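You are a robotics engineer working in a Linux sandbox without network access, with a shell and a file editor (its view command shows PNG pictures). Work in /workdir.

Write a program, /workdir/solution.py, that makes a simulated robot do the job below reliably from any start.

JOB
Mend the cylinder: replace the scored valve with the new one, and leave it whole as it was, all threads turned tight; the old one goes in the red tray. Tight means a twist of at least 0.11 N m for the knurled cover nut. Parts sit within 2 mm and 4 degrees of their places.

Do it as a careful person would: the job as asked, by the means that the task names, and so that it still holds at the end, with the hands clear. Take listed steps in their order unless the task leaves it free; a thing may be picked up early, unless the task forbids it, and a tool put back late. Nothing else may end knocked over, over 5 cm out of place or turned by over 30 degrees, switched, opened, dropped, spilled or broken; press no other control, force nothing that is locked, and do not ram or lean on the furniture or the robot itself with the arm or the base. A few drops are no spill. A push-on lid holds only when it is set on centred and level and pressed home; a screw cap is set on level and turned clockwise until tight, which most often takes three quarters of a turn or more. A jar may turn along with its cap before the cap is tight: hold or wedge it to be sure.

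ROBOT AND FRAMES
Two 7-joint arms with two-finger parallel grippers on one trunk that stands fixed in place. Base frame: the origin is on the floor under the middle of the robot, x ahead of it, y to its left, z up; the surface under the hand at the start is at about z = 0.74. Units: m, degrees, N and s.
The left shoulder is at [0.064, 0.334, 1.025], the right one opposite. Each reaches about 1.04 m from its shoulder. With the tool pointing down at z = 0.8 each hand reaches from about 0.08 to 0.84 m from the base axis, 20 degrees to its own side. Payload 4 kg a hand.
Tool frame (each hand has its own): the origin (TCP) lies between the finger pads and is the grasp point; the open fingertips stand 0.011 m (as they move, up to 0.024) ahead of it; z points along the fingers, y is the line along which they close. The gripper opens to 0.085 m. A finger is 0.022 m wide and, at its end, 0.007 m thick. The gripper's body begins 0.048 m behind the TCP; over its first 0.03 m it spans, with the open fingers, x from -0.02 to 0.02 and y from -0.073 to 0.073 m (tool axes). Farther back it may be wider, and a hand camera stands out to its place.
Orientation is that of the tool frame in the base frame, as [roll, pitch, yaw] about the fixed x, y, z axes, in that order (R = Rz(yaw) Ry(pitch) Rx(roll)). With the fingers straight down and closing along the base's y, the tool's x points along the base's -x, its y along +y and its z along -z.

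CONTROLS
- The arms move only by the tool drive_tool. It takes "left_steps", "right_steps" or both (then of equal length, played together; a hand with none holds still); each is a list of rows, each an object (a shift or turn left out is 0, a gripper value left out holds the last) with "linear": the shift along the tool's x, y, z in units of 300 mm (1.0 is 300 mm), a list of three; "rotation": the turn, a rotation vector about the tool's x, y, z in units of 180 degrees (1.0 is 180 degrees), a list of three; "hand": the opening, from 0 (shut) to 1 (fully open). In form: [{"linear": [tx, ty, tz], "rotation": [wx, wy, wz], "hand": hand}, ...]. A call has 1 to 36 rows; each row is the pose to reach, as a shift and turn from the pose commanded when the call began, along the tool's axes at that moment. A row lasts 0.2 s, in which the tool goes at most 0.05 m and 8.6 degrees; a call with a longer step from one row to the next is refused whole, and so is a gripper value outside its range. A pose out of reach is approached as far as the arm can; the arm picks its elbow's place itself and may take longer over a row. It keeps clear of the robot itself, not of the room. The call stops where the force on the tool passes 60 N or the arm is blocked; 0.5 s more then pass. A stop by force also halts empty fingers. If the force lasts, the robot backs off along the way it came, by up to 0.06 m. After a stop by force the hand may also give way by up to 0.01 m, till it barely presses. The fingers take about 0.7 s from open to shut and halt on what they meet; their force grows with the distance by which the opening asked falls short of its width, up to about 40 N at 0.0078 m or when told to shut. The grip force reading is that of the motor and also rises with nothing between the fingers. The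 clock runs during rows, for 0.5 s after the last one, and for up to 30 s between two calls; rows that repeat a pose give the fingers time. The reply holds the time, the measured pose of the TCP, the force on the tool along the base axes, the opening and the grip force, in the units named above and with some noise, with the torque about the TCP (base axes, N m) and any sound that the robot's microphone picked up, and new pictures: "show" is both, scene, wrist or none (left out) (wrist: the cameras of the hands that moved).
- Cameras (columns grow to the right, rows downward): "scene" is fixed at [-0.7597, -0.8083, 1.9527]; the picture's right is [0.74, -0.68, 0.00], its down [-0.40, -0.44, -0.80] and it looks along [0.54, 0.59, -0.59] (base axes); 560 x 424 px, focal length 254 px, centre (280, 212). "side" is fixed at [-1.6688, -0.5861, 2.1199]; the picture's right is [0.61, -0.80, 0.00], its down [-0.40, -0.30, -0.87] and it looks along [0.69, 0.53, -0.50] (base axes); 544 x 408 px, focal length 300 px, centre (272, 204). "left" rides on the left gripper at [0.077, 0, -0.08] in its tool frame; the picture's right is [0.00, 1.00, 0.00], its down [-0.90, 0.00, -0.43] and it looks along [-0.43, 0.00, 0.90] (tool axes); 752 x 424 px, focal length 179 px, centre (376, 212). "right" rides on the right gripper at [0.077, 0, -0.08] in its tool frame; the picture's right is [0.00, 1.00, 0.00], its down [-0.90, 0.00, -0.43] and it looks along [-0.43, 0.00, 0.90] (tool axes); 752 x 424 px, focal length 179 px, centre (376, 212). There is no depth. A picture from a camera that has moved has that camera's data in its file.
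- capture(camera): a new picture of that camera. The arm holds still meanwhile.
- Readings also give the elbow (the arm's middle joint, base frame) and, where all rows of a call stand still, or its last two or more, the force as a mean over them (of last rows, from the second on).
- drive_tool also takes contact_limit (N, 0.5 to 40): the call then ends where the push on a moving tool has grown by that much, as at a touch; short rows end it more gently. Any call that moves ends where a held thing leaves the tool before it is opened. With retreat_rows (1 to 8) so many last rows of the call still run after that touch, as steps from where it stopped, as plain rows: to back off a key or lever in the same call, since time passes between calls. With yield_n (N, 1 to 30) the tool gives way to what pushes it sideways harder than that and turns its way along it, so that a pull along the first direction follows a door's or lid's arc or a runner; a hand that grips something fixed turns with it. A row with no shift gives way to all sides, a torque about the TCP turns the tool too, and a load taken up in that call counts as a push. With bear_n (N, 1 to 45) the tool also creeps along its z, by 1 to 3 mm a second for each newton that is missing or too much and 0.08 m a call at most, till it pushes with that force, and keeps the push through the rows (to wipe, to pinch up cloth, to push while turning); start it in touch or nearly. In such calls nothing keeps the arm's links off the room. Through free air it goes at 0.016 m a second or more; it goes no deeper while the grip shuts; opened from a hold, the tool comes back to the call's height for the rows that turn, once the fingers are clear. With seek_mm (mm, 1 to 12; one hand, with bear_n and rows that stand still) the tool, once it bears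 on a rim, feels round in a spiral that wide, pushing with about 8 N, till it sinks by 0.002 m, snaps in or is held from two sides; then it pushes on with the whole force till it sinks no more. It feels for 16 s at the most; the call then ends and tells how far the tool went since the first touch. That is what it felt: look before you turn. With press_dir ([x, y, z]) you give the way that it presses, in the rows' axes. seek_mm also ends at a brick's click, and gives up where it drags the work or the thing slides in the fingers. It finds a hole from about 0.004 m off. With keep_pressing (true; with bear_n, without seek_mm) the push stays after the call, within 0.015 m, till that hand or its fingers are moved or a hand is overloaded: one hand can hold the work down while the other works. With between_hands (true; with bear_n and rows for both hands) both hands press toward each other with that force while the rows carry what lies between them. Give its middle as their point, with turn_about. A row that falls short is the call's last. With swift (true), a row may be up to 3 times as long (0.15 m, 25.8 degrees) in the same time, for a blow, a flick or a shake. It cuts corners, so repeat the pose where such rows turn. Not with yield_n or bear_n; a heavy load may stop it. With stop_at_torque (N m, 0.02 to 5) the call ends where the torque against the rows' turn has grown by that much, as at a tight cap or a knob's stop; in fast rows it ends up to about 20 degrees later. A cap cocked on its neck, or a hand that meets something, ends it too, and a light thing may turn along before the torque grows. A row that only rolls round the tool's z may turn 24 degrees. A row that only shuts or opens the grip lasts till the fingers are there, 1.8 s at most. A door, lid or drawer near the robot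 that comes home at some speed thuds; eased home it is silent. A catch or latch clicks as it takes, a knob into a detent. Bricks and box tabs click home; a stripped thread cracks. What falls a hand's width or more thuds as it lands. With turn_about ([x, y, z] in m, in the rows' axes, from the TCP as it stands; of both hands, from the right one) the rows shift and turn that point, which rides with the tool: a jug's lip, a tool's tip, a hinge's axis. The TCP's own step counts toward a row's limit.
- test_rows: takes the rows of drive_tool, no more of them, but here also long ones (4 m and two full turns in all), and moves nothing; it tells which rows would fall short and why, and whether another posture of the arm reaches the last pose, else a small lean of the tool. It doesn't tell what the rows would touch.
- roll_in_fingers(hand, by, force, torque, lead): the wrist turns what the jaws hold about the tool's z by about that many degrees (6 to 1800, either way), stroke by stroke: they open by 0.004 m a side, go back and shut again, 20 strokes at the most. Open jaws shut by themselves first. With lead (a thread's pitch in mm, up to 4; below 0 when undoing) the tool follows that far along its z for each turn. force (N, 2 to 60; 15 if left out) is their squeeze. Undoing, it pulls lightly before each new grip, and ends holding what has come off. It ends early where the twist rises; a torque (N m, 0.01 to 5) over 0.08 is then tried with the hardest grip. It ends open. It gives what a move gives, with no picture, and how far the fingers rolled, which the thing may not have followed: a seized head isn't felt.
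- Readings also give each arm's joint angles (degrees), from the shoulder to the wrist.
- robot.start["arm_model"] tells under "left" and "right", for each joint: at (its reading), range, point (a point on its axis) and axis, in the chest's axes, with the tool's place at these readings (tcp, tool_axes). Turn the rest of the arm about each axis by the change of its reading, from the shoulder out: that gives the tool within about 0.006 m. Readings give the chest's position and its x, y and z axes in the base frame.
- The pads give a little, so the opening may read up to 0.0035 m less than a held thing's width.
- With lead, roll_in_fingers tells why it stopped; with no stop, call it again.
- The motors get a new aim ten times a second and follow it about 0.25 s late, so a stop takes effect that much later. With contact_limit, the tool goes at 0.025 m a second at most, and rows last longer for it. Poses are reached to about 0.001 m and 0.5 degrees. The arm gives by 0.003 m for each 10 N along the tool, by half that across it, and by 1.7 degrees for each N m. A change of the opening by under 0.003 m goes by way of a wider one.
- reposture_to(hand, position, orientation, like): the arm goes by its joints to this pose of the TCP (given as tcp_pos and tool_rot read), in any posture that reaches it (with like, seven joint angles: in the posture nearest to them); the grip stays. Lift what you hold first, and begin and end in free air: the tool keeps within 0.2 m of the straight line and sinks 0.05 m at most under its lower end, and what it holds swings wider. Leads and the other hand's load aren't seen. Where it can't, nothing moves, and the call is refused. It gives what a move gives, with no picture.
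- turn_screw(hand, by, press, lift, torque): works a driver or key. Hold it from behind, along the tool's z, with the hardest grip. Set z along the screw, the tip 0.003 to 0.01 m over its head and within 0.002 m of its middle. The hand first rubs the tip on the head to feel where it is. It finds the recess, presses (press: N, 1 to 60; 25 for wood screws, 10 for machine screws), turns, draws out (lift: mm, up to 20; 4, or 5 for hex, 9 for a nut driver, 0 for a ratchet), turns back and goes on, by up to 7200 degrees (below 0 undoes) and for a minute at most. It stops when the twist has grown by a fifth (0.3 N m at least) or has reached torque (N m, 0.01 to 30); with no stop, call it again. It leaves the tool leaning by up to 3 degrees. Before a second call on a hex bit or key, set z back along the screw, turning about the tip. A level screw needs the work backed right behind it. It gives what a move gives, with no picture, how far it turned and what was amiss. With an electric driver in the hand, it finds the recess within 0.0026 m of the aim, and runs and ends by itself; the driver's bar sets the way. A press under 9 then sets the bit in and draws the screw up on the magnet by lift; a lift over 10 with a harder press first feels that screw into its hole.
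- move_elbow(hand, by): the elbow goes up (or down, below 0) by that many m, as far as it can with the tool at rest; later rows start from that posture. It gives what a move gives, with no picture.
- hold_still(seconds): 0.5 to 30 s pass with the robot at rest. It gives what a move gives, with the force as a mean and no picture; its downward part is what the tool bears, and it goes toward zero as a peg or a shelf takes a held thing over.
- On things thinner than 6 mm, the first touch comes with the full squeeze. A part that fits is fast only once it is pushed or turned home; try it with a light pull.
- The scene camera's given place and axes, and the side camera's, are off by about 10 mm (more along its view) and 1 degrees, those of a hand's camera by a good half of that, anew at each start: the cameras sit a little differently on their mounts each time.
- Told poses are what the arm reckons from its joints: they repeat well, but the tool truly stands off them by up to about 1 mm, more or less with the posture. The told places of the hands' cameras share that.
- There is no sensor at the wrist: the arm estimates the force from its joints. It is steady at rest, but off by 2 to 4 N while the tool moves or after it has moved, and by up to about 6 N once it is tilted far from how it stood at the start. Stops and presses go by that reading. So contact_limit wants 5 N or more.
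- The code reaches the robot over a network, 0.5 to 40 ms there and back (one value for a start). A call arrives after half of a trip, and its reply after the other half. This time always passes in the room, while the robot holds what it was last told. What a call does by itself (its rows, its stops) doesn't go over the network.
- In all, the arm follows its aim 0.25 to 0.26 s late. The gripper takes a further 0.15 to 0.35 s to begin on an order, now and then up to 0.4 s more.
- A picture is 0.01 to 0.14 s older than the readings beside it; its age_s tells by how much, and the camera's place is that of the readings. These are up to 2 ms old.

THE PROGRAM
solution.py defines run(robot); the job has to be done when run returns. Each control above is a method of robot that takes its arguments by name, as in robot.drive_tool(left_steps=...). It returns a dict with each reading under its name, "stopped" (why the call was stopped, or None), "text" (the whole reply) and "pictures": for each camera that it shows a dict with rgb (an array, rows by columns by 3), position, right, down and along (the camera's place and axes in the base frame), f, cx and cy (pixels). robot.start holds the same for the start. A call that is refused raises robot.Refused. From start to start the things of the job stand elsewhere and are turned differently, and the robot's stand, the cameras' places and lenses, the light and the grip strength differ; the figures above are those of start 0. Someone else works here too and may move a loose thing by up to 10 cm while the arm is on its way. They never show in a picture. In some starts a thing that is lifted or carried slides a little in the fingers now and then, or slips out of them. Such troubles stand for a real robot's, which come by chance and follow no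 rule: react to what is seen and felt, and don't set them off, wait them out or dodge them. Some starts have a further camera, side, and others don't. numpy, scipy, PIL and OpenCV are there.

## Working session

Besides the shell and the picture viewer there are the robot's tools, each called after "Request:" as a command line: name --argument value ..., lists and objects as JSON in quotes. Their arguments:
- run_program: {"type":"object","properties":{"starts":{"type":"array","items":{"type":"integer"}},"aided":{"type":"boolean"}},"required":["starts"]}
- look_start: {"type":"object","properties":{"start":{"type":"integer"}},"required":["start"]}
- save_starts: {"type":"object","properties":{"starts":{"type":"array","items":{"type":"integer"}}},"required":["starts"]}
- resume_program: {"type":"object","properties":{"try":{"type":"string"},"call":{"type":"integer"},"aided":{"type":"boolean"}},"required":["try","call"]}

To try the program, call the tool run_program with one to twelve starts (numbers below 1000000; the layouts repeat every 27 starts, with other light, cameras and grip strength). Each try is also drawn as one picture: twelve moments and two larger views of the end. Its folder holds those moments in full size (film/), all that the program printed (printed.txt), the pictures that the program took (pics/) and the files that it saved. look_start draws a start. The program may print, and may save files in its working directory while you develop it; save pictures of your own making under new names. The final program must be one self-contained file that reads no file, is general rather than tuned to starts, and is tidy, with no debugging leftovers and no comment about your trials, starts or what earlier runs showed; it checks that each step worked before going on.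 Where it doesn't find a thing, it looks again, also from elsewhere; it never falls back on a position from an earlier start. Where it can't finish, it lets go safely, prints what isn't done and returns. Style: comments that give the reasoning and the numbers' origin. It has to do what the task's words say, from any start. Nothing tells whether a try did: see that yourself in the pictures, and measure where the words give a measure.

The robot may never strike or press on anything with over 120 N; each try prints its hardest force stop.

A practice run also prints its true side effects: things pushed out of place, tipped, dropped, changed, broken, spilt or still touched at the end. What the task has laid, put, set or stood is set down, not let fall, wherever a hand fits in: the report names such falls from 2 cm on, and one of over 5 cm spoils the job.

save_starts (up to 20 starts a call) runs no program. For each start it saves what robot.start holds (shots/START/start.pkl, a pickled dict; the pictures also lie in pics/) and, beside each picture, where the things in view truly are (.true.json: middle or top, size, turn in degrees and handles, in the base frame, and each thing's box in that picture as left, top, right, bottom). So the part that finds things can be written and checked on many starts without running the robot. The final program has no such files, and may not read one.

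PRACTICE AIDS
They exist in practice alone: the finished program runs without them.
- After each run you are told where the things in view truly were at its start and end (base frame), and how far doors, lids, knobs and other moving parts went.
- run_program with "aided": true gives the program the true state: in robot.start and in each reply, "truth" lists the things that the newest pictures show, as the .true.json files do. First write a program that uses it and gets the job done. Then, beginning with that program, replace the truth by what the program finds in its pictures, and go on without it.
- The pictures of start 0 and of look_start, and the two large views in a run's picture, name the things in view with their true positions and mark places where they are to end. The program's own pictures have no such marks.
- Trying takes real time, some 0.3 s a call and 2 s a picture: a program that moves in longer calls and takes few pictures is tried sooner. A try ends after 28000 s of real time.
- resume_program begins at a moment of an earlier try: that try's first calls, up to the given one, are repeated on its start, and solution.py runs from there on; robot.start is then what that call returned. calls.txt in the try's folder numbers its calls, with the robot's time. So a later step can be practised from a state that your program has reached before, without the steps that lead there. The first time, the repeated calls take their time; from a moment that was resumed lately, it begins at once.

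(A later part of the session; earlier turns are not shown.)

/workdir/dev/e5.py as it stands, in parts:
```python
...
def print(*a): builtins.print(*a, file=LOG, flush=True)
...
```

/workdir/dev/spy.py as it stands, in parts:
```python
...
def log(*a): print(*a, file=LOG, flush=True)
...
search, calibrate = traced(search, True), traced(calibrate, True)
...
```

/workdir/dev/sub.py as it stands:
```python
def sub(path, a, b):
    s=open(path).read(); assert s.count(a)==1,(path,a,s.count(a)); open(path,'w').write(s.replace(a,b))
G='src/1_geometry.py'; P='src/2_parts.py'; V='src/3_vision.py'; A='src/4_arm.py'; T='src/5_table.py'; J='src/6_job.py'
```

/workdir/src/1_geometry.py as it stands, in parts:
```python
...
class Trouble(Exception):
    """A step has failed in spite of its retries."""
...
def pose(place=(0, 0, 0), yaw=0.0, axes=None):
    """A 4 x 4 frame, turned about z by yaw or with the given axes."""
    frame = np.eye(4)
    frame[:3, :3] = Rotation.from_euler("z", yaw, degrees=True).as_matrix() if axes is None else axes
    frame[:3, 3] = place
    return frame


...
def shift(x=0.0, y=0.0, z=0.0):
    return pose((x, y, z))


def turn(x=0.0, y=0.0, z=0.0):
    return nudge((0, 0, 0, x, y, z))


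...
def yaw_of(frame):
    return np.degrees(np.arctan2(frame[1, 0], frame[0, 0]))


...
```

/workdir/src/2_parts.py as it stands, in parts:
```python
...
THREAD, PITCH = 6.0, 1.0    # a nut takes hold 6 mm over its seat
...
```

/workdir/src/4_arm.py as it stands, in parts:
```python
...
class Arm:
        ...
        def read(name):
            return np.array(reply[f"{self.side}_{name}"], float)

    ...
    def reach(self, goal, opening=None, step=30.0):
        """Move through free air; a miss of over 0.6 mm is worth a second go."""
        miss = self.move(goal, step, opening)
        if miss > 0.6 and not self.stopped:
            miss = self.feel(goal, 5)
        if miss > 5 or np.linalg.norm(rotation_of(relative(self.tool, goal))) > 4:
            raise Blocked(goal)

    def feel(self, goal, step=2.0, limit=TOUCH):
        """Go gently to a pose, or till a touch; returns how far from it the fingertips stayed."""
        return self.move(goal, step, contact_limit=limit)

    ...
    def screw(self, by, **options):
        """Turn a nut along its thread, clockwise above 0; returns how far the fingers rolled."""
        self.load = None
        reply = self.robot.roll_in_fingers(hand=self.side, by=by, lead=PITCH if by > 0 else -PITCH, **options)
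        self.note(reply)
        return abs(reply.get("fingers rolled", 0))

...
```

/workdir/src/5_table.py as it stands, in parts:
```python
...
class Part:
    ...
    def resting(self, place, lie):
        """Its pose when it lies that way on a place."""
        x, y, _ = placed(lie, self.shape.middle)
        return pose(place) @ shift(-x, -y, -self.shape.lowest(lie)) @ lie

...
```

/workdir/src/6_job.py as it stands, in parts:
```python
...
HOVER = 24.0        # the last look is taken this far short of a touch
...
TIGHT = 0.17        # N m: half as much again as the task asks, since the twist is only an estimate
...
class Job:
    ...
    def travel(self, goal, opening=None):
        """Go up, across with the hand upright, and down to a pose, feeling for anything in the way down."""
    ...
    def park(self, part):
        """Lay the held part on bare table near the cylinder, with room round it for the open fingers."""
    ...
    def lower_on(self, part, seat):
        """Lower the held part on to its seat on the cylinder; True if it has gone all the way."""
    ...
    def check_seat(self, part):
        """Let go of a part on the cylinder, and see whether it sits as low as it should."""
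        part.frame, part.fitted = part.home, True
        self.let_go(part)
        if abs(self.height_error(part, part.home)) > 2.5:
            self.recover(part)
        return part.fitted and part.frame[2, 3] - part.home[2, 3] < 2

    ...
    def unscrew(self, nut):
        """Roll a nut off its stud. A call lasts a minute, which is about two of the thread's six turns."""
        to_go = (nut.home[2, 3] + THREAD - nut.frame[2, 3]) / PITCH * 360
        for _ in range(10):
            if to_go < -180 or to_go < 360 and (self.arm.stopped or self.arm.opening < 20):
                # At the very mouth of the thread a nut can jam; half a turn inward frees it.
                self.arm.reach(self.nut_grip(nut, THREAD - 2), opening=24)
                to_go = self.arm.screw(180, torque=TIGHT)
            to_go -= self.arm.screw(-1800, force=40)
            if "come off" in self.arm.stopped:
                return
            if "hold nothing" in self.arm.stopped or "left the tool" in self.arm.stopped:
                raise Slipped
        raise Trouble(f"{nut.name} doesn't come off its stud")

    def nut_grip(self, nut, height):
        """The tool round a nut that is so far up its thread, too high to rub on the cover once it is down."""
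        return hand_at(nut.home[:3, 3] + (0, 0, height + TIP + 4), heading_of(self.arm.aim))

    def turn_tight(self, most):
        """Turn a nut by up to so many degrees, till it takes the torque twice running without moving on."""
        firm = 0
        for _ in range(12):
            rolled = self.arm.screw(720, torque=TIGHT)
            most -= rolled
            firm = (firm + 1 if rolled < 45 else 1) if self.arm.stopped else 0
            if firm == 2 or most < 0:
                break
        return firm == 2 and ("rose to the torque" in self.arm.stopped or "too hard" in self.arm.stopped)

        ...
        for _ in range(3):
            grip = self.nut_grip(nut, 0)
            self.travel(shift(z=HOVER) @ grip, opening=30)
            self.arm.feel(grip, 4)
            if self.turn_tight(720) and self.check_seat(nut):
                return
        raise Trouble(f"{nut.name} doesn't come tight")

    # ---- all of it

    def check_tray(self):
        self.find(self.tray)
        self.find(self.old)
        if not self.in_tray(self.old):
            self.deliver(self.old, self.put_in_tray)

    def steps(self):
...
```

Request:
run_program --starts '[1,3,8,11]' --aided true

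```text
start 1: the program ran to its end; ended at 413 s after 239 calls; force stops 0; side effects: none; picture: runs/017_start1/film.png
truly, at the start (base frame, m): new valve middle [0.638, -0.381, 0.75], turned -145.0 degrees; steam chest cover middle [0.6, -0.52, 0.847], turned -90.0 degrees; knurled cover nut middle [0.566, -0.478, 0.846], turned -90.0 degrees; knurled cover nut middle [0.633, -0.479, 0.846], turned -90.0 degrees; knurled cover nut middle [0.567, -0.561, 0.846], turned -90.0 degrees; knurled cover nut middle [0.634, -0.562, 0.846], turned -90.0 degrees; worn tray top [0.474, -0.549, 0.744], turned -169.0 degrees; red tray middle [0.474, -0.549, 0.751], turned -169.0 degrees; steam chest leaflet middle [0.81, -0.527, 0.873], turned -86.0 degrees
truly, at the end (base frame, m): new valve middle [0.638, -0.381, 0.75], turned -145.0 degrees; steam chest cover middle [0.6, -0.52, 0.847], turned -90.0 degrees; knurled cover nut middle [0.566, -0.478, 0.846], turned -101.0 degrees; knurled cover nut middle [0.633, -0.478, 0.846], turned -103.0 degrees; knurled cover nut middle [0.567, -0.562, 0.846], turned -92.0 degrees; knurled cover nut middle [0.634, -0.562, 0.846], turned -103.0 degrees; worn tray top [0.474, -0.549, 0.744], turned -169.0 degrees; steam chest leaflet middle [0.81, -0.527, 0.873], turned -86.0 degrees; red tray middle [0.474, -0.549, 0.751], turned -169.0 degrees; firebar middle [0.524, 0.25, 0.761], turned -90.0 degrees; firebar middle [0.546, 0.25, 0.761], turned -90.0 degrees; firebar middle [0.568, 0.25, 0.761], turned -90.0 degrees; firebar middle [0.59, 0.25, 0.761], turned -90.0 degrees; firebar middle [0.612, 0.25, 0.761], turned -90.0 degrees; firebar rest middle [0.601, 0.25, 0.752], turned -90.0 degrees; ashpan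 middle [0.581, -0.154, 0.766], turned -90.0 degrees
Done: the new valve is fitted, the four nuts are tight, and the scored valve is in the red tray.

start 3: the program ran to its end; ended at 411 s after 243 calls; force stops 0; side effects: none; picture: runs/017_start3/film.png
truly, at the start (base frame, m): new valve middle [0.532, -0.282, 0.75], turned -38.0 degrees; steam chest cover middle [0.55, -0.47, 0.847], turned -90.0 degrees; knurled cover nut middle [0.517, -0.428, 0.846], turned -90.0 degrees; knurled cover nut middle [0.584, -0.428, 0.846], turned -90.0 degrees; knurled cover nut middle [0.517, -0.511, 0.846], turned -90.0 degrees; knurled cover nut middle [0.584, -0.511, 0.846], turned -90.0 degrees; worn tray top [0.431, -0.475, 0.744], turned -87.0 degrees; ashpan middle [0.531, -0.104, 0.766], turned -90.0 degrees; copper fire ring middle [0.683, -0.1, 0.752], turned -90.0 degrees; red tray middle [0.431, -0.475, 0.751], turned -87.0 degrees; steel fire arch middle [0.666, 0.078, 0.763], turned 0.0 degrees; damper middle [0.661, 0.172, 0.754], turned -90.0 degrees; steam chest leaflet middle [0.806, -0.523, 0.873], turned -74.0 degrees; grate leaflet middle [0.885, 0.1, 0.873], turned -90.0 degrees
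truly, at the end (base frame, m): new valve middle [0.532, -0.282, 0.75], turned -38.0 degrees; steam chest cover middle [0.55, -0.47, 0.847], turned -90.0 degrees; knurled cover nut middle [0.517, -0.428, 0.846], turned -101.0 degrees; knurled cover nut middle [0.584, -0.428, 0.846], turned -100.0 degrees; knurled cover nut middle [0.517, -0.511, 0.846], turned -92.0 degrees; knurled cover nut middle [0.584, -0.511, 0.846], turned -106.0 degrees; worn tray top [0.431, -0.475, 0.744], turned -87.0 degrees; steam chest leaflet middle [0.806, -0.523, 0.873], turned -74.0 degrees; red tray middle [0.431, -0.475, 0.751], turned -87.0 degrees; firebar middle [0.474, 0.3, 0.761], turned -90.0 degrees; firebar middle [0.496, 0.3, 0.761], turned -90.0 degrees; firebar middle [0.518, 0.3, 0.761], turned -90.0 degrees; firebar middle [0.54, 0.3, 0.761], turned -90.0 degrees; firebar middle [0.562, 0.3, 0.761], turned -90.0 degrees; firebar rest middle [0.551, 0.3, 0.752], turned -90.0 degrees; ashpan middle [0.531, -0.104, 0.766], turned -90.0 degrees
Done: the new valve is fitted, the four nuts are tight, and the scored valve is in the red tray.

start 8: the program ran to its end; ended at 435 s after 249 calls; force stops 0; side effects: none; picture: runs/017_start8/film.png
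truly, at the start (base frame, m): new valve middle [0.644, -0.336, 0.75], turned -136.0 degrees; steam chest cover middle [0.65, -0.47, 0.847], turned -90.0 degrees; knurled cover nut middle [0.617, -0.428, 0.846], turned -90.0 degrees; knurled cover nut middle [0.684, -0.428, 0.846], turned -90.0 degrees; knurled cover nut middle [0.617, -0.511, 0.846], turned -90.0 degrees; knurled cover nut middle [0.684, -0.511, 0.846], turned -90.0 degrees; worn tray top [0.645, -0.645, 0.744], turned -90.0 degrees; red tray middle [0.645, -0.645, 0.751], turned -90.0 degrees; ashpan middle [0.631, -0.104, 0.766], turned -90.0 degrees
truly, at the end (base frame, m): new valve middle [0.644, -0.336, 0.75], turned -136.0 degrees; steam chest cover middle [0.65, -0.47, 0.847], turned -90.0 degrees; knurled cover nut middle [0.617, -0.428, 0.846], turned -99.0 degrees; knurled cover nut middle [0.684, -0.428, 0.846], turned -102.0 degrees; knurled cover nut middle [0.617, -0.511, 0.846], turned -91.0 degrees; knurled cover nut middle [0.684, -0.511, 0.846], turned -108.0 degrees; worn tray top [0.645, -0.645, 0.744], turned -90.0 degrees; steam chest leaflet middle [0.959, -0.503, 0.873], turned -90.0 degrees; red tray middle [0.645, -0.645, 0.751], turned -90.0 degrees; firebar middle [0.574, 0.3, 0.761], turned -90.0 degrees; firebar middle [0.596, 0.3, 0.761], turned -90.0 degrees; firebar middle [0.618, 0.3, 0.761], turned -90.0 degrees; firebar middle [0.64, 0.3, 0.761], turned -90.0 degrees; firebar middle [0.662, 0.3, 0.761], turned -90.0 degrees; firebar rest middle [0.651, 0.3, 0.752], turned -90.0 degrees; ashpan middle [0.631, -0.104, 0.766], turned -90.0 degrees
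Done: the new valve is fitted, the four nuts are tight, and the scored valve is in the red tray.

start 11: the program ran to its end; ended at 408 s after 239 calls; force stops 0; side effects: none; picture: runs/017_start11/film.png
truly, at the start (base frame, m): new valve middle [0.32, -0.547, 0.75], turned 50.0 degrees; steam chest cover middle [0.55, -0.47, 0.847], turned -90.0 degrees; knurled cover nut middle [0.517, -0.428, 0.846], turned -90.0 degrees; knurled cover nut middle [0.584, -0.428, 0.846], turned -90.0 degrees; knurled cover nut middle [0.517, -0.511, 0.846], turned -90.0 degrees; knurled cover nut middle [0.584, -0.511, 0.846], turned -90.0 degrees; worn tray top [0.682, -0.523, 0.744], turned -10.0 degrees; ashpan middle [0.531, -0.104, 0.766], turned -90.0 degrees
truly, at the end (base frame, m): new valve middle [0.32, -0.547, 0.75], turned 50.0 degrees; steam chest cover middle [0.55, -0.47, 0.847], turned -90.0 degrees; knurled cover nut middle [0.517, -0.428, 0.846], turned -101.0 degrees; knurled cover nut middle [0.584, -0.428, 0.846], turned -108.0 degrees; knurled cover nut middle [0.517, -0.511, 0.846], turned -91.0 degrees; knurled cover nut middle [0.584, -0.511, 0.846], turned -108.0 degrees; worn tray top [0.682, -0.523, 0.744], turned -10.0 degrees; red tray middle [0.682, -0.523, 0.751], turned -10.0 degrees; firebar middle [0.474, 0.3, 0.761], turned -90.0 degrees; firebar middle [0.496, 0.3, 0.761], turned -90.0 degrees; firebar middle [0.518, 0.3, 0.761], turned -90.0 degrees; steam chest leaflet middle [0.881, -0.44, 0.873], turned -90.0 degrees; firebar middle [0.54, 0.3, 0.761], turned -90.0 degrees; firebar middle [0.562, 0.3, 0.761], turned -90.0 degrees; firebar rest middle [0.551, 0.3, 0.752], turned -90.0 degrees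; ashpan middle [0.531, -0.104, 0.766], turned -90.0 degrees
Done: the new valve is fitted, the four nuts are tight, and the scored valve is in the red tray.
```

```bash
cd /workdir; for f in runs/017*/log.txt; do echo $f; grep "^RES" $f | cut -c5-230; done
```

```text
runs/017_start1/log.txt
orig cw F24.1 y-90.0 m0 -0.21: 0/8 0/12 0/2 0/3 1/3 1/8 -1/3 -3/8 -6/5 -10/4 -12/6 -13/11 end -13.0
roll -90 {'force': 40} rolled 90.0 nut 90.0 y 0.0 
roll 720 {'torque': 0.17} rolled 112.0 nut -99.0 y -99.0 the twist at the wrist rose to the torque asked fo
roll 720 {'torque': 0.17} rolled 2.0 nut -2.0 y -101.0 the twist at the wrist rose to the torque asked fo
two.17 cw F24.2 y-101.0 m0 0.06: -1/8 -1/18 -1/12 -1/6 -1/10 -1/4 -1/1 end -1.0
roll -90 {'force': 40} rolled 90.0 nut 91.0 y 1.0 
roll 720 {'torque': 0.17} rolled 109.0 nut -105.0 y -104.0 the twist at the wrist rose to the torque asked fo
roll 90 {'torque': 0.17, 'force': 60} rolled 2.0 nut -1.0 y -105.0 the twist at the wrist rose to the torque asked fo
roll 90 {'torque': 0.17, 'force': 60} rolled 2.0 nut 0.0 y -105.0 the twist at the wrist rose to the torque asked fo
roll 90 {'torque': 0.17, 'force': 60} rolled 90.0 nut -1.0 y -106.0 
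f60 ccw F24.3 y-106.0 m0 -0.12: 0/16 0/6 0/1 0/4 0/11 0/6 0/4 0/24 1/20 5/19 9/12 13/3 end 14.0
roll -90 {'force': 40} rolled 90.0 nut 91.0 y 1.0 
roll 720 {'torque': 0.17} rolled 111.0 nut -104.0 y -103.0 the twist at the wrist rose to the torque asked fo
one.17 cw F23.5 y-103.0 m0 0.07: 0/9 0/5 0/4 0/0 0/13 0/10 0/1 end 0.0
runs/017_start11/log.txt
orig cw F43.3 y-90.0 m0 -0.24: 0/15 0/14 0/18 0/11 1/8 1/5 -2/2 -5/5 -8/4 -12/4 -15/12 -18/16 end -18.0
roll -90 {'force': 40} rolled 90.0 nut 91.0 y 1.0 
roll 720 {'torque': 0.17} rolled 109.0 nut -100.0 y -99.0 the twist at the wrist rose to the torque asked fo
roll 720 {'torque': 0.17} rolled 1.0 nut -2.0 y -101.0 the twist at the wrist rose to the torque asked fo
two.17 cw F44.0 y-101.0 m0 0.05: 0/14 0/2 0/0 -1/5 -1/0 -1/4 -1/1 end 0.0
roll -90 {'force': 40} rolled 90.0 nut 91.0 y 1.0 
roll 720 {'torque': 0.17} rolled 98.0 nut -97.0 y -96.0 the twist at the wrist rose to the torque asked fo
roll 90 {'torque': 0.17, 'force': 60} rolled 12.0 nut -9.0 y -105.0 the twist at the wrist rose to the torque asked fo
roll 90 {'torque': 0.17, 'force': 60} rolled 1.0 nut -1.0 y -106.0 the twist at the wrist rose to the torque asked fo
roll 90 {'torque': 0.17, 'force': 60} rolled 1.0 nut -3.0 y -109.0 the twist at the wrist rose to the torque asked fo
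f60 ccw F44.0 y-109.0 m0 0.08: 0/13 0/0 0/9 0/22 0/21 -1/5 -1/6 2/2 6/2 10/10 14/10 18/1 end 18.0
roll -90 {'force': 40} rolled 90.0 nut 91.0 y 1.0 
roll 720 {'torque': 0.17} rolled 113.0 nut -106.0 y -105.0 the twist at the wrist rose to the torque asked fo
one.17 cw F43.7 y-105.0 m0 0.01: -1/14 -2/18 -2/11 -3/6 -3/10 -3/5 -3/0 end -3.0
runs/017_start3/log.txt
orig cw F29.5 y-90.0 m0 0.05: 0/5 0/1 1/12 1/20 1/17 2/16 -1/18 -4/16 -7/15 -10/25 -13/16 -16/16 end -16.0
roll -90 {'force': 40} rolled 90.0 nut 91.0 y 1.0 
roll 720 {'torque': 0.17} rolled 110.0 nut -100.0 y -99.0 the twist at the wrist rose to the torque asked fo
roll 720 {'torque': 0.17} rolled 2.0 nut -3.0 y -102.0 the twist at the wrist rose to the torque asked fo
two.17 cw F29.3 y-102.0 m0 0.06: 0/12 0/3 0/9 0/10 0/2 0/0 0/16 end 0.0
roll -90 {'force': 40} rolled 90.0 nut 91.0 y 1.0 
roll 720 {'torque': 0.17} rolled 111.0 nut -107.0 y -106.0 the twist at the wrist rose to the torque asked fo
roll 90 {'torque': 0.17, 'force': 60} rolled 2.0 nut -1.0 y -107.0 the twist at the wrist rose to the torque asked fo
roll 90 {'torque': 0.17, 'force': 60} rolled 90.0 nut -1.0 y -108.0 
roll 90 {'torque': 0.17, 'force': 60} rolled 90.0 nut -1.0 y -109.0 
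f60 ccw F28.9 y-109.0 m0 0.05: 0/4 0/10 0/6 0/12 0/11 0/12 0/12 0/18 4/7 8/1 12/10 16/8 end 17.0
roll -90 {'force': 40} rolled 90.0 nut 91.0 y 1.0 
roll 720 {'torque': 0.17} rolled 113.0 nut -101.0 y -100.0 the twist at the wrist rose to the torque asked fo
one.17 cw F28.5 y-100.0 m0 0.07: 0/8 -1/2 -1/15 -1/12 -1/13 0/16 0/9 end 0.0
runs/017_start8/log.txt
orig cw F43.4 y-90.0 m0 -0.16: 0/12 0/12 0/12 0/12 1/2 1/11 -2/18 -5/20 -8/16 -12/4 -15/6 -18/8 end -18.0
roll -90 {'force': 40} rolled 90.0 nut 90.0 y 0.0 
roll 720 {'torque': 0.17} rolled 110.0 nut -95.0 y -95.0 the twist at the wrist rose to the torque asked fo
roll 720 {'torque': 0.17} rolled 2.0 nut -4.0 y -99.0 the twist at the wrist rose to the torque asked fo
two.17 cw F44.5 y-99.0 m0 0.20: 0/16 0/20 0/16 0/0 0/2 0/2 0/5 end 0.0
roll -90 {'force': 40} rolled 90.0 nut 90.0 y 0.0 
roll 720 {'torque': 0.17} rolled 110.0 nut -99.0 y -99.0 the twist at the wrist rose to the torque asked fo
roll 90 {'torque': 0.17, 'force': 60} rolled 2.0 nut -4.0 y -103.0 the twist at the wrist rose to the torque asked fo
roll 90 {'torque': 0.17, 'force': 60} rolled 2.0 nut -6.0 y -109.0 the twist at the wrist rose to the torque asked fo
roll 90 {'torque': 0.17, 'force': 60} rolled 2.0 nut -2.0 y -111.0 the twist at the wrist rose to the torque asked fo
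f60 ccw F43.8 y-111.0 m0 0.01: 0/1 0/2 -1/2 -1/15 -1/12 -1/4 0/4 3/11 7/1 12/16 16/7 20/2 end 20.0
roll -90 {'force': 40} rolled 90.0 nut 91.0 y 1.0 
roll 720 {'torque': 0.17} rolled 108.0 nut -101.0 y -100.0 the twist at the wrist rose to the torque asked fo
one.17 cw F43.8 y-100.0 m0 0.20: -1/27 -1/25 -1/23 -1/8 -2/4 -2/3 -2/6 end -2.0
```

```bash
cd /workdir && python - <<'E'
import re,glob,collections
C=collections.Counter()
for f in sorted(glob.glob('runs/01[2-6]*/log.txt')):
    tot=None; out=[]; un=None; U=[]
    for l in open(f):
        if '> screw_on' in l: tot=0
        if '> unscrew' in l: un=0
        m=re.search(r'roll_ by=(-?\d+).* j \S+ \S+ (?:E \S+ \S+ )?(\S*) (.*?)( T |$)',l)
        if m:
            C[(int(m[1])>0,re.sub(r'\d+','N',m[3].strip()))]+=1
            r=abs(float(m[2] or 0))
            if tot is not None:
                tot+=r
                if m[3].strip(): out.append(int(tot)); tot=None
            if un is not None:
                un+=r
                if 'come off' in l: U.append(int(un)); un=None
    if '016' in f: print(f,out,U)
for k,v in C.items(): print(v,k)
E
grep -h "seek_m" runs/016*/log.txt | sed -E 's/ +/ /g; s/, /,/g' | cut -c1-250; grep -h "< height_error" runs/016*/log.txt | awk '{print $4}' | sort -n | uniq -c | tr '\n' ' ' | sed -E 's/ +/ /g'
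```

```text
runs/016_start0/log.txt [2173, 2153, 2188, 2174] [2290, 2270, 2270, 2241]
runs/016_start1/log.txt [2166, 2178, 2184, 2166] [2251, 2250, 2250, 2310]
runs/016_start10/log.txt [2200, 2183, 2169, 2204] [2270, 2270, 2270, 2241]
runs/016_start11/log.txt [2153, 2153, 2190, 2145] [2230, 2270, 2270, 2240]
runs/016_start15/log.txt [2178, 2175, 2178, 2201] [2290, 2270, 2250, 2320]
runs/016_start21/log.txt [2184, 2152, 2184, 2190] [2270, 2250, 2340, 2260]
runs/016_start3/log.txt [2173, 2145, 2199, 2205] [2290, 2360, 2270, 2240]
runs/016_start4/log.txt [2163, 2153, 2168, 2189] [2270, 2270, 2270, 2240]
runs/016_start6/log.txt [2193, 2143, 2167, 2168] [2230, 2260, 2260, 2250]
runs/016_start7/log.txt [2154, 2163, 2198, 2198] [2271, 2270, 2250, 2240]
runs/016_start8/log.txt [] []
runs/016_start9/log.txt [2166, 2189, 2186, 2204] [2270, 2270, 2330, 2240]
175 (False, '')
88 (False, 'it has come off its thread and is still held')
208 (True, '')
8 (True, 'it turns too hard, or the strokes slip, at about N.N N m')
214 (True, 'the twist at the wrist rose to the torque asked for')
12 (False, 'it turns too hard, or the strokes slip, at about N.N N m')
1 (False, 'the grip shut on nothing')
1 (True, 'the grip shut on nothing')
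1 (True, 'the jaws are shut, and hold nothing')
 1 -2.12 2 -1.75 1 -1.50 2 -1.25 6 -1.00 1 -0.88 4 -0.75 8 -0.62 13 -0.50 16 -0.38 14 -0.25 18 -0.12 10 0.00 13 0.12 16 0.25 14 0.38 9 0.50 6 0.62 4 0.75 3 0.88 1 1.00 1 1.12 1 1.25 1 1.38 
```

```bash
cd /workdir && python - <<'E'
exec(open('dev/sub.py').read())
s=open(J).read()
a=s.index('    def turn_tight(self'); b=s.index('    # ---- all of it')
s=s[:a]+'''    def turn_tight(self, calls):
        """Turn a nut, by two turns a call, till it takes the torque. Returns how far that was, or None."""
        rolled = 0
        for _ in range(calls):
            rolled += self.arm.screw(720, torque=TIGHT)
            if "rose to the torque" in self.arm.stopped or "too hard" in self.arm.stopped:
                return rolled
        return None

    def screw_on(self, nut):
        """Set the held nut on its stud and run it down till it bears."""
        if not self.lower_on(nut, pose(nut.home[:3, 3] + (0, 0, THREAD), yaw_of(self.arm.aim @ self.hold))):
            self.park(nut)
            return False
        # One turn makes it fast on the thread; then the fingers can be centred on the stud.
        left = THREAD - PITCH * self.arm.screw(360, torque=TIGHT) / 360
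        nut.frame, nut.fitted = shift(z=left) @ nut.home, True
        self.arm.reach(self.nut_grip(nut, left))
        rolled = self.turn_tight(4)
        if not self.check_seat(nut):
            return False
        if rolled is None:
            # Both ends of a nut look alike, but upside down it slides over the thread and never draws tight.
            nut.frame, nut.fitted = nut.resting(nut.home[:3, 3], turn(x=180)), False
            return False
        # One that is tight a whole turn early has jammed, and has to come off again.
        return rolled / 360 > left / PITCH - 1

    def tighten(self, nut):
        """Try each nut twice more once all are down: drawing one down eases its neighbours."""
        grip = self.nut_grip(nut, 0)
        self.travel(shift(z=HOVER) @ grip, opening=30)
        self.arm.feel(grip, 4)
        # On a nut that is tight already, weak fingers can slip for some strokes before the torque is felt.
        if None in (self.turn_tight(4), self.turn_tight(4)) or not self.check_seat(nut):
            raise Trouble(f"{nut.name} doesn't come tight")

'''+s[b:]
open(J,'w').write(s)
sub(J,'if "hold nothing" in self.arm.stopped','if "nothing" in self.arm.stopped')
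E
grep -n "tighten nut 4" -A12 runs/016_start3/log.txt | grep "roll_\|d8" | sed -E 's/ +/ /g' | cut -c1-150
```

```text
863- #415 roll_ by=720 lead=1.0 torque=0.17 t 2417.6 [583.3, -428.4, 868.4] [180.0, 0.7, 133.9] F [0.7, 0.7, 1.1] Mz -0.05 w 23.9 0.2 j 71.4 -175.1 E 
864- #416 roll_ by=720 lead=1.0 torque=0.17 t 2453.2 [583.0, -428.3, 868.9] [180.0, -0.8, -47.7] F [-1.7, 1.4, 0.2] Mz -0.05 w 23.2 0.0 j 23.5 -23.4 E
865- #417 roll_ by=720 lead=1.0 torque=0.17 t 2480.2 [583.2, -428.3, 868.7] [-180.0, -0.9, -47.5] F [-0.3, 0.3, -0.6] Mz 0.09 w 23.2 0.0 j 20.1 -25.3 
```

```bash
cd /workdir && wc -l src/*.py && cat src/0_head.py src/1_geometry.py src/2_parts.py
```

```text
   13 src/0_head.py
  169 src/1_geometry.py
   45 src/2_parts.py
  161 src/3_vision.py
  143 src/4_arm.py
  223 src/5_table.py
  534 src/6_job.py
 1288 total
"""Mend the steam cylinder: swap its scored slide valve for the new one.

The right hand does all of the work and sees with its own camera:
  1. find the cylinder, and use its nuts and bolts to correct the camera's given place;
  2. undo the four nuts, and lay them and the cover on bare table;
  3. set the scored valve in the red tray, and the new one over the collar of the valve rod;
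  4. put the cover back, run the nuts down, and tighten them crosswise.
Every part is looked at just before it is gripped and again once it is let go. One that has been
moved, or has slipped from the fingers, is looked for and picked up anew.

Lengths are in mm and angles in degrees; only the class Arm deals in the robot's own units.
"""

import contextlib
import itertools

import cv2
import numpy as np
from scipy import ndimage
from scipy.optimize import least_squares
from scipy.spatial.transform import Rotation


class Trouble(Exception):
    """A step has failed in spite of its retries."""


class Blocked(Trouble):
    """The hand has met something, or the end of its reach, on the way to a pose."""

    def __init__(self, goal):
        super().__init__("the hand doesn't get to where it is needed")
        self.goal = goal


class Slipped(Exception):
    """The part that was held has left the fingers."""


# ---------------------------------------------------------------- geometry

def pose(place=(0, 0, 0), yaw=0.0, axes=None):
    """A 4 x 4 frame, turned about z by yaw or with the given axes."""
    frame = np.eye(4)
    frame[:3, :3] = Rotation.from_euler("z", yaw, degrees=True).as_matrix() if axes is None else axes
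    frame[:3, 3] = place
    return frame


def nudge(change):
    """Frames from rows of three shifts and a rotation vector."""
    change = np.asarray(change, float)
    frames = np.tile(np.eye(4), change.shape[:-1] + (1, 1))
    frames[..., :3, :3] = Rotation.from_rotvec(change[..., 3:], degrees=True).as_matrix()
    frames[..., :3, 3] = change[..., :3]
    return frames


def shift(x=0.0, y=0.0, z=0.0):
    return pose((x, y, z))


def turn(x=0.0, y=0.0, z=0.0):
    return nudge((0, 0, 0, x, y, z))


def placed(frame, points):
    return np.asarray(points, float) @ frame[:3, :3].T + frame[:3, 3]


def relative(frame, other):
    """The other frame as seen from the first."""
    return np.linalg.inv(frame) @ other


def rotation_of(frame):
    return Rotation.from_matrix(frame[:3, :3]).as_rotvec(degrees=True)


def yaw_of(frame):
    return np.degrees(np.arctan2(frame[1, 0], frame[0, 0]))


def tilt_of(frame):
    return np.degrees(np.arccos(np.clip(frame[2, 2], -1, 1)))


def wrap(angle):
    return (angle + 180) % 360 - 180


def apart(one, other):
    """Level distance between two frames."""
    return np.linalg.norm(one[:2, 3] - other[:2, 3])


def around(reach, step):
    return np.arange(-int(reach / step), int(reach / step) + 1) * step


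class Solid:
    """A convex prism: its edges, and what it hides from an eye."""

    def __init__(self, outline, low, high, frame=np.eye(4), drawn=("top", "bottom", "side")):
        count = len(outline)
        below, above = (placed(frame, np.c_[outline, np.full(count, z)]) for z in (low, high))
        up = frame[:3, 2]
        sides = np.cross(np.roll(below, -1, 0) - below, up)
        sides /= np.linalg.norm(sides, axis=1, keepdims=True)
        self.corners = np.vstack([below, above])
        self.normals = np.vstack([sides, up, -up])
        self.offsets = (self.normals * np.vstack([below, above[0], below[0]])).sum(1)
        self.edges = []
        for i in range(count):
            j = (i + 1) % count
            edges = dict(top=(above[i], above[j], sides[i], up), bottom=(below[i], below[j], sides[i], -up),
                         side=(below[j], above[j], sides[i], sides[j]))
            self.edges += [edges[kind] for kind in drawn]

    def gaps(self, points):
        """About how far some points are outside it; below 0 they are inside."""
        return (points @ self.normals.T - self.offsets).max(1)

    def hides(self, points, eye):
        outside = points @ self.normals.T - self.offsets + 0.01
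        rate = (eye - points) @ self.normals.T
        crossing = -outside / np.where(np.abs(rate) < 1e-9, 1e-9, rate)
        enters = np.where(rate < 0, crossing, 0).max(1)
        leaves = np.where(rate >= 0, crossing, 1).min(1)
        return enters < leaves


def block(x0, x1, y0, y1, low, high, **more):
    return Solid([(x0, y0), (x1, y0), (x1, y1), (x0, y1)], low, high, **more)


def slab(half_x, half_y, low, high, **more):
    return block(-half_x, half_x, -half_y, half_y, low, high, **more)


def drum(x, y, radius, low, high, sides=20, **more):
    angles = (np.arange(sides) + 0.5) * 2 * np.pi / sides
    return Solid(np.c_[x + radius * np.cos(angles), y + radius * np.sin(angles)], low, high, **more)


def ring(x, y, radius, z):
    return drum(x, y, radius, z - 0.001, z, drawn=("top",))


class Shape:
    """Solids that move as one, with points strung along their edges every `gap` mm."""

    def __init__(self, solids, gap=1.5):
        self.solids = solids
        self.corners = np.vstack([solid.corners for solid in solids])
        self.middle = np.array([0, 0, self.corners[:, 2].max() / 2])
        self.radius = np.linalg.norm(self.corners[:, :2], axis=1).max()
        axis = np.linspace(0 * self.middle, 2 * self.middle, 7)
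        self.core = axis[np.min([solid.gaps(axis) for solid in solids], axis=0) < 0.1]
        rows = []
        for start, end, face, other_face in itertools.chain(*(solid.edges for solid in solids)):
            length = np.linalg.norm(end - start)
            count = max(1, round(length / gap))
            rows += [(start + (end - start) * (i + 0.5) / count, (end - start) / count, face, other_face)
                     for i in range(count)]
        self.points, self.runs, self.faces, self.other_faces = np.array(rows).transpose(1, 0, 2)

    def lowest(self, frame):
        return placed(frame, self.corners)[:, 2].min()

    def outline(self, frame, view):
        """The edge points that show in a view, and the bit of edge that each stands for."""
        eye = relative(frame, view.camera)[:3, 3]
        one, other = (((eye - self.points) * faces).sum(1) > 0 for faces in (self.faces, self.other_faces))
        # Between the facets of a round body there is no crease: only its skyline shows.
        crease = (self.faces * self.other_faces).sum(1) < 0.6
        shown = np.flatnonzero(np.where(crease, one | other, one != other))
        for solid in self.solids:
            shown = shown[~solid.hides(self.points[shown], eye)]
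        return self.points[shown], self.runs[shown]


# ---------------------------------------------------------------- the parts
# Sizes are those of the kit, measured in the hand camera's pictures. Each part has its origin in
# the middle of its underside. The cylinder's x points to its rods, a valve's x to its T-slot.

TABLE = 740.0               # as the task gives it; a touch on the cover corrects it
CORNERS = np.array([(1, 1), (-1, -1), (1, -1), (-1, 1)])    # crosswise, as nuts are tightened
STUDS = CORNERS * (41.55, 33.55)
BOLTS = CORNERS * (64.0, 48.0)
PLATE_TOP, BOLT_TOP, CHEST_FLOOR, RIM, COVER_TOP, NUT_TOP = 8.0, 14.0, 72.0, 94.0, 100.0, 112.0
THREAD, PITCH = 6.0, 1.0    # a nut takes hold 6 mm over its seat
VALVE_SEAT = 3.0            # along the chest, with the T-slot round the rod's collar
TRAY_FLOOR = 4.0
TOP_ONLY, NO_EDGES = dict(drawn=("top",)), dict(drawn=())


def rod(start, end, radius, height, **more):
    return drum(0, 0, radius, start, end, frame=shift(z=height) @ turn(y=90), **more)


def walls(x, y, thick, low, high):
    far_x, far_y = x + thick, y + thick
    return [block(*sides, low, high, **TOP_ONLY) for sides in
            ((x, far_x, -y, y), (-far_x, -x, -y, y), (-far_x, far_x, y, far_y), (-far_x, far_x, -far_y, -y))]


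BASE = [slab(75, 58, -10, PLATE_TOP, **TOP_ONLY), slab(47, 39, 0, CHEST_FLOOR - 1, **NO_EDGES),
        rod(-55, 55, 27, 40, **NO_EDGES), rod(55, 86, 2.5, 83), rod(58, 100, 4, 40),
        *(drum(x, y, 5.2, 0, BOLT_TOP, **TOP_ONLY) for x, y in BOLTS)]
PORTS = [block(x0, x1, -9.4, 9.4, CHEST_FLOOR - 0.01, CHEST_FLOOR, **TOP_ONLY)
         for x0, x1 in ((-12.3, -9.2), (-3.4, 3.4), (9.2, 12.3))]
CYLINDER = Shape([*BASE, slab(48, 40, CHEST_FLOOR - 1, COVER_TOP, **TOP_ONLY),
                  *(ring(x, y, radius, NUT_TOP) for x, y in STUDS for radius in (3, 7.8))], gap=4)
CHEST = Shape(BASE + PORTS + walls(36, 28, 11, CHEST_FLOOR - 1, RIM), gap=2)
FIXED = CHEST.solids + [drum(x, y, 2.5, RIM, NUT_TOP) for x, y in STUDS]
COVER = Shape([slab(48, 40, 0, 6), drum(0, 0, 12, 6, 20, sides=6), drum(0, 0, 6.5, 20, 26.3, **TOP_ONLY),
               ring(0, 0, 4.2, 26.3), *(ring(x, y, 3.5, 6) for x, y in STUDS)], gap=2)
VALVE = Shape([block(-19.3, 14.7, -15, 15, 0, 6), slab(15, 10, 6, 20),
               *(block(x0, 23.5, *sorted((side * y0, side * y1)), 8.4, 20)
                 for side in (1, -1) for x0, y0, y1 in ((15, 7.3, 10), (20.6, 3.1, 7.3)))])
NUT = Shape([drum(0, 0, 7, 0, 1, **NO_EDGES), drum(0, 0, 7.8, 1, 12), ring(0, 0, 3, 12)])
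TRAY = Shape([slab(57, 47, 0, TRAY_FLOOR, **NO_EDGES), *walls(57, 47, 3, 0, 22)], gap=4)
NUT_MARK = Shape([ring(0, 0, radius, 0) for radius in (2, 3, 3.5, 7.8)])
BOLT_MARK = Shape([ring(0, 0, radius, 0) for radius in (4.5, 5.5)])
```

```bash
cd /workdir && cat src/3_vision.py
```

```text
# ---------------------------------------------------------------- seeing

class Lens:
    """How the hand's camera truly sits, against what the robot tells of it."""

    def __init__(self, mount):
        self.mount = mount      # its told place in the tool's frame
        self.error = np.eye(4)
        self.zoom = 1.0


class View:
    """A picture of the hand's camera, with the tool's pose and opening at that moment."""

    def __init__(self, picture, tool, opening, lens):
        self.rgb, self.tool, self.lens = picture["rgb"], tool, lens
        self.focal = picture["f"]
        self.centre = np.array([picture["cx"], picture["cy"]]) - 0.5
        axes = np.array([picture["right"], picture["down"], picture["along"]]).T
        # Its place is reckoned from the tool's, so that eye and fingers share the arm's small errors.
        self.told = pose(placed(tool, lens.mount), axes=Rotation.from_matrix(axes).as_matrix())
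        self.clear = self.beside_fingers(opening)
        self.hsv = cv2.cvtColor(cv2.GaussianBlur(self.rgb.astype(np.float32), (0, 0), 1), cv2.COLOR_RGB2HSV)
        # Edges as complex numbers of twice the gradient's angle: brass is brighter than the wood in
        # one light and darker in the next, so only an edge's direction counts, not its sign.
        smooth = cv2.GaussianBlur(self.rgb.astype(np.float32), (0, 0), 0.6)
        slope = (cv2.Scharr(smooth, -1, 1, 0) + 1j * cv2.Scharr(smooth, -1, 0, 1)) / 32
        doubled = (slope ** 2).mean(2)
        level = cv2.GaussianBlur(smooth.mean(2), (0, 0), 8) + 30
        self.contrast = (np.sqrt(np.abs(doubled)) / level).astype(np.float32)
        doubled *= self.clear * self.contrast / (self.contrast + 0.05) / (np.abs(doubled) + 1e-6)
        self.fields = {0: np.dstack([doubled.real, doubled.imag]).astype(np.float32)}

    @property
    def camera(self):
        return self.told @ self.lens.error

    def project(self, points):
        seen = placed(np.linalg.inv(self.camera), points)
        return self.centre + self.focal * self.lens.zoom * seen[..., :2] / np.maximum(seen[..., 2:], 1)

    def sample(self, image, points):
        """What an image of this view holds at some points of the room; 0 outside it."""
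        spots = self.project(points).astype(np.float32)
        values = cv2.remap(image, spots.reshape(len(spots), -1, 2), None, cv2.INTER_LINEAR)
        return values.reshape(spots.shape[:-1] + image.shape[2:])

    def covered_by(self, points):
        mask = np.zeros(self.rgb.shape[:2], np.uint8)
        return cv2.fillConvexPoly(mask, cv2.convexHull(self.project(points).round().astype(np.int32)), 1)

    def beside_fingers(self, opening):
        """1 where the picture shows the room, 0 where it shows the gripper."""
        tip, gap = 24 - 13 * (opening / 85) ** 2.5, opening / 2
        parts = [block(-11, 11, gap, gap + 8, tip - 40, tip).corners,
                 block(-11, 11, gap, gap + 15, tip - 40, tip - 16).corners,
                 block(-19, 19, gap, gap + 28, -78, tip - 38).corners, slab(20, 73, -90, -60).corners]
        hand = sum(self.covered_by(placed(self.tool, part * (1, side, 1))) for part in parts for side in (1, -1))
        return (cv2.dilate(hand, np.ones((3, 3))) == 0).astype(np.float32)

    def agreement(self, shape, frame, changes, slack=0.0):
        """For each change of the frame, the share of a shape's outline that has an edge within `slack` mm."""
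        points, runs = shape.outline(frame, self)
        seen = relative(self.camera, frame)
        if not len(points) or seen[2, 3] < 30:
            return np.zeros(len(changes))
        focal = self.focal * self.lens.zoom
        blur = min(int(slack * focal / seen[2, 3]), 8) / 2
        if blur not in self.fields:
            self.fields[blur] = cv2.GaussianBlur(self.fields[0], (0, 0), blur)
        frames = (seen @ changes).astype(np.float32)
        x, y, z = (frames[:, :3, :3] @ points.T.astype(np.float32) + frames[:, :3, 3:]).transpose(1, 0, 2)
        dx, dy, dz = (frames[:, :3, :3] @ runs.T.astype(np.float32)).transpose(1, 0, 2)
        x, y = x / np.maximum(z, 1), y / np.maximum(z, 1)
        dx, dy = dx - x * dz, dy - y * dz
        length = np.hypot(dx, dy) + 1e-6
        column, row = ((focal * a + middle).astype(np.float32) for a, middle in zip((x, y), self.centre))
        cos, sin = cv2.remap(self.fields[blur], column, row,
                             cv2.INTER_LINEAR if blur else cv2.INTER_CUBIC).transpose(2, 0, 1)
        return ((cos * (dy * dy - dx * dx) - sin * 2 * dx * dy) / length).sum(1) / length.sum(1)


LEVEL = ("x", "y", "yaw")
UPRIGHT = LEVEL + ("z",)
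ANY_WAY = UPRIGHT + ("roll", "pitch")


def grid(x=(0,), y=(0,), z=(0,), roll=(0,), pitch=(0,), yaw=(0,)):
    return np.array(list(itertools.product(x, y, z, roll, pitch, yaw)), float)


def best_of(shape, views, frame, changes, slack):
    """The best of some changes (base axes, about the shape's middle) of a frame, and its score."""
    changes = nudge((changes.reshape(-1, 3) @ frame[:3, :3]).reshape(-1, 6))
    changes = pose(shape.middle) @ changes @ pose(-shape.middle)
    scores = np.mean([view.agreement(shape, frame, changes, slack) for view in views], axis=0)
    return frame @ changes[scores.argmax()], scores.max()


def score_of(shape, views, frame):
    return best_of(shape, views, frame, grid(), 0)[1]


def fit(shape, views, frame, free=LEVEL, step=1.0):
    """Climb to the nearest pose at which a shape lies on the edges, halving the step as it settles."""
    per_mm = np.degrees(1 / shape.radius)
    steps = grid(**{name: (0, -1, 1) for name in free}) * (1, 1, 1, per_mm, per_mm, per_mm)
    while step >= 0.1:
        for _ in range(4):
            before = frame
            frame, score = best_of(shape, views, frame, steps * step, step)
            if np.allclose(before, frame):
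                break
        step /= 2
    return frame, score


def search(shape, views, guess, reach, step, yaws=(0,), heights=(0,), free=LEVEL, keep=6):
    """Poses of a shape within reach of a guess, with their scores, the best first."""
    # What hides what is worked out once for each tile of 15 x 15 trial places.
    within = around(min(reach, 7 * step), step)
    trials = grid(within, within, heights)
    middle = placed(guess, shape.middle)
    tiles = around(reach + 7 * step, 15 * step)
    found = [best_of(shape, views, pose(middle + (x, y, 0), yaw) @ pose(-middle) @ guess, trials, step)
             for x, y, yaw in itertools.product(tiles, tiles, yaws)]
    found.sort(key=lambda each: -each[1])
    return sorted((fit(shape, views, frame, free, step / 2) for frame, _ in found[:keep]), key=lambda each: -each[1])


def sight_marks(view, cylinder):
    """The cylinder's nut tops and bolt heads that show in a view: (place on it, place in the picture)."""
    # An uncorrected camera can be 20 mm out, so the whole cylinder is matched first.
    frame, _ = search(CYLINDER, [view], cylinder, 21, 3, heights=around(28, 4), free=ANY_WAY)[0]
    eye = relative(frame, view.camera)[:3, 3]
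    body = slab(58, 48, 30, NUT_TOP - 1)    # with 10 mm to spare, so that no half-hidden bolt counts
    marks = [(NUT_MARK, (x, y, NUT_TOP)) for x, y in STUDS] + [(BOLT_MARK, (x, y, BOLT_TOP)) for x, y in BOLTS]
    well_clear = cv2.erode(view.clear, np.ones((21, 21)), borderValue=0)
    for shape, mark in marks:
        spot, score = search(shape, [view], frame @ pose(mark), 3, 1, free=("x", "y"))[0]
        if score > 0.25 and view.sample(well_clear, spot[None, :3, 3])[0] and not body.hides(np.array([mark]), eye)[0]:
            yield mark, view.project(spot[:3, 3])


def calibrate(lens, sightings, cylinder):
    """Correct the lens so that all sightings of marks agree. Returns the cylinder's pose, or None if they don't."""
    def errors(unknown):
        lens.error, lens.zoom = nudge(unknown[:6]), 1 + unknown[6] / 100
        frame = cylinder @ pose((unknown[7], unknown[8], 0), unknown[9])
        misses = [view.project(placed(frame, mark)) - spot for view, mark, spot in sightings]
        # A faint pull toward the told camera settles what views from one side leave open.
        return np.concatenate(misses + [0.02 * unknown[:7]])

    if len(sightings) >= 12:
        result = least_squares(errors, np.zeros(10), loss="soft_l1", f_scale=0.4).x
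        if np.median(np.abs(errors(result))) < 0.5:
            return cylinder @ pose((result[7], result[8], 0), result[9])
    lens.error, lens.zoom = np.eye(4), 1.0
    return None
```

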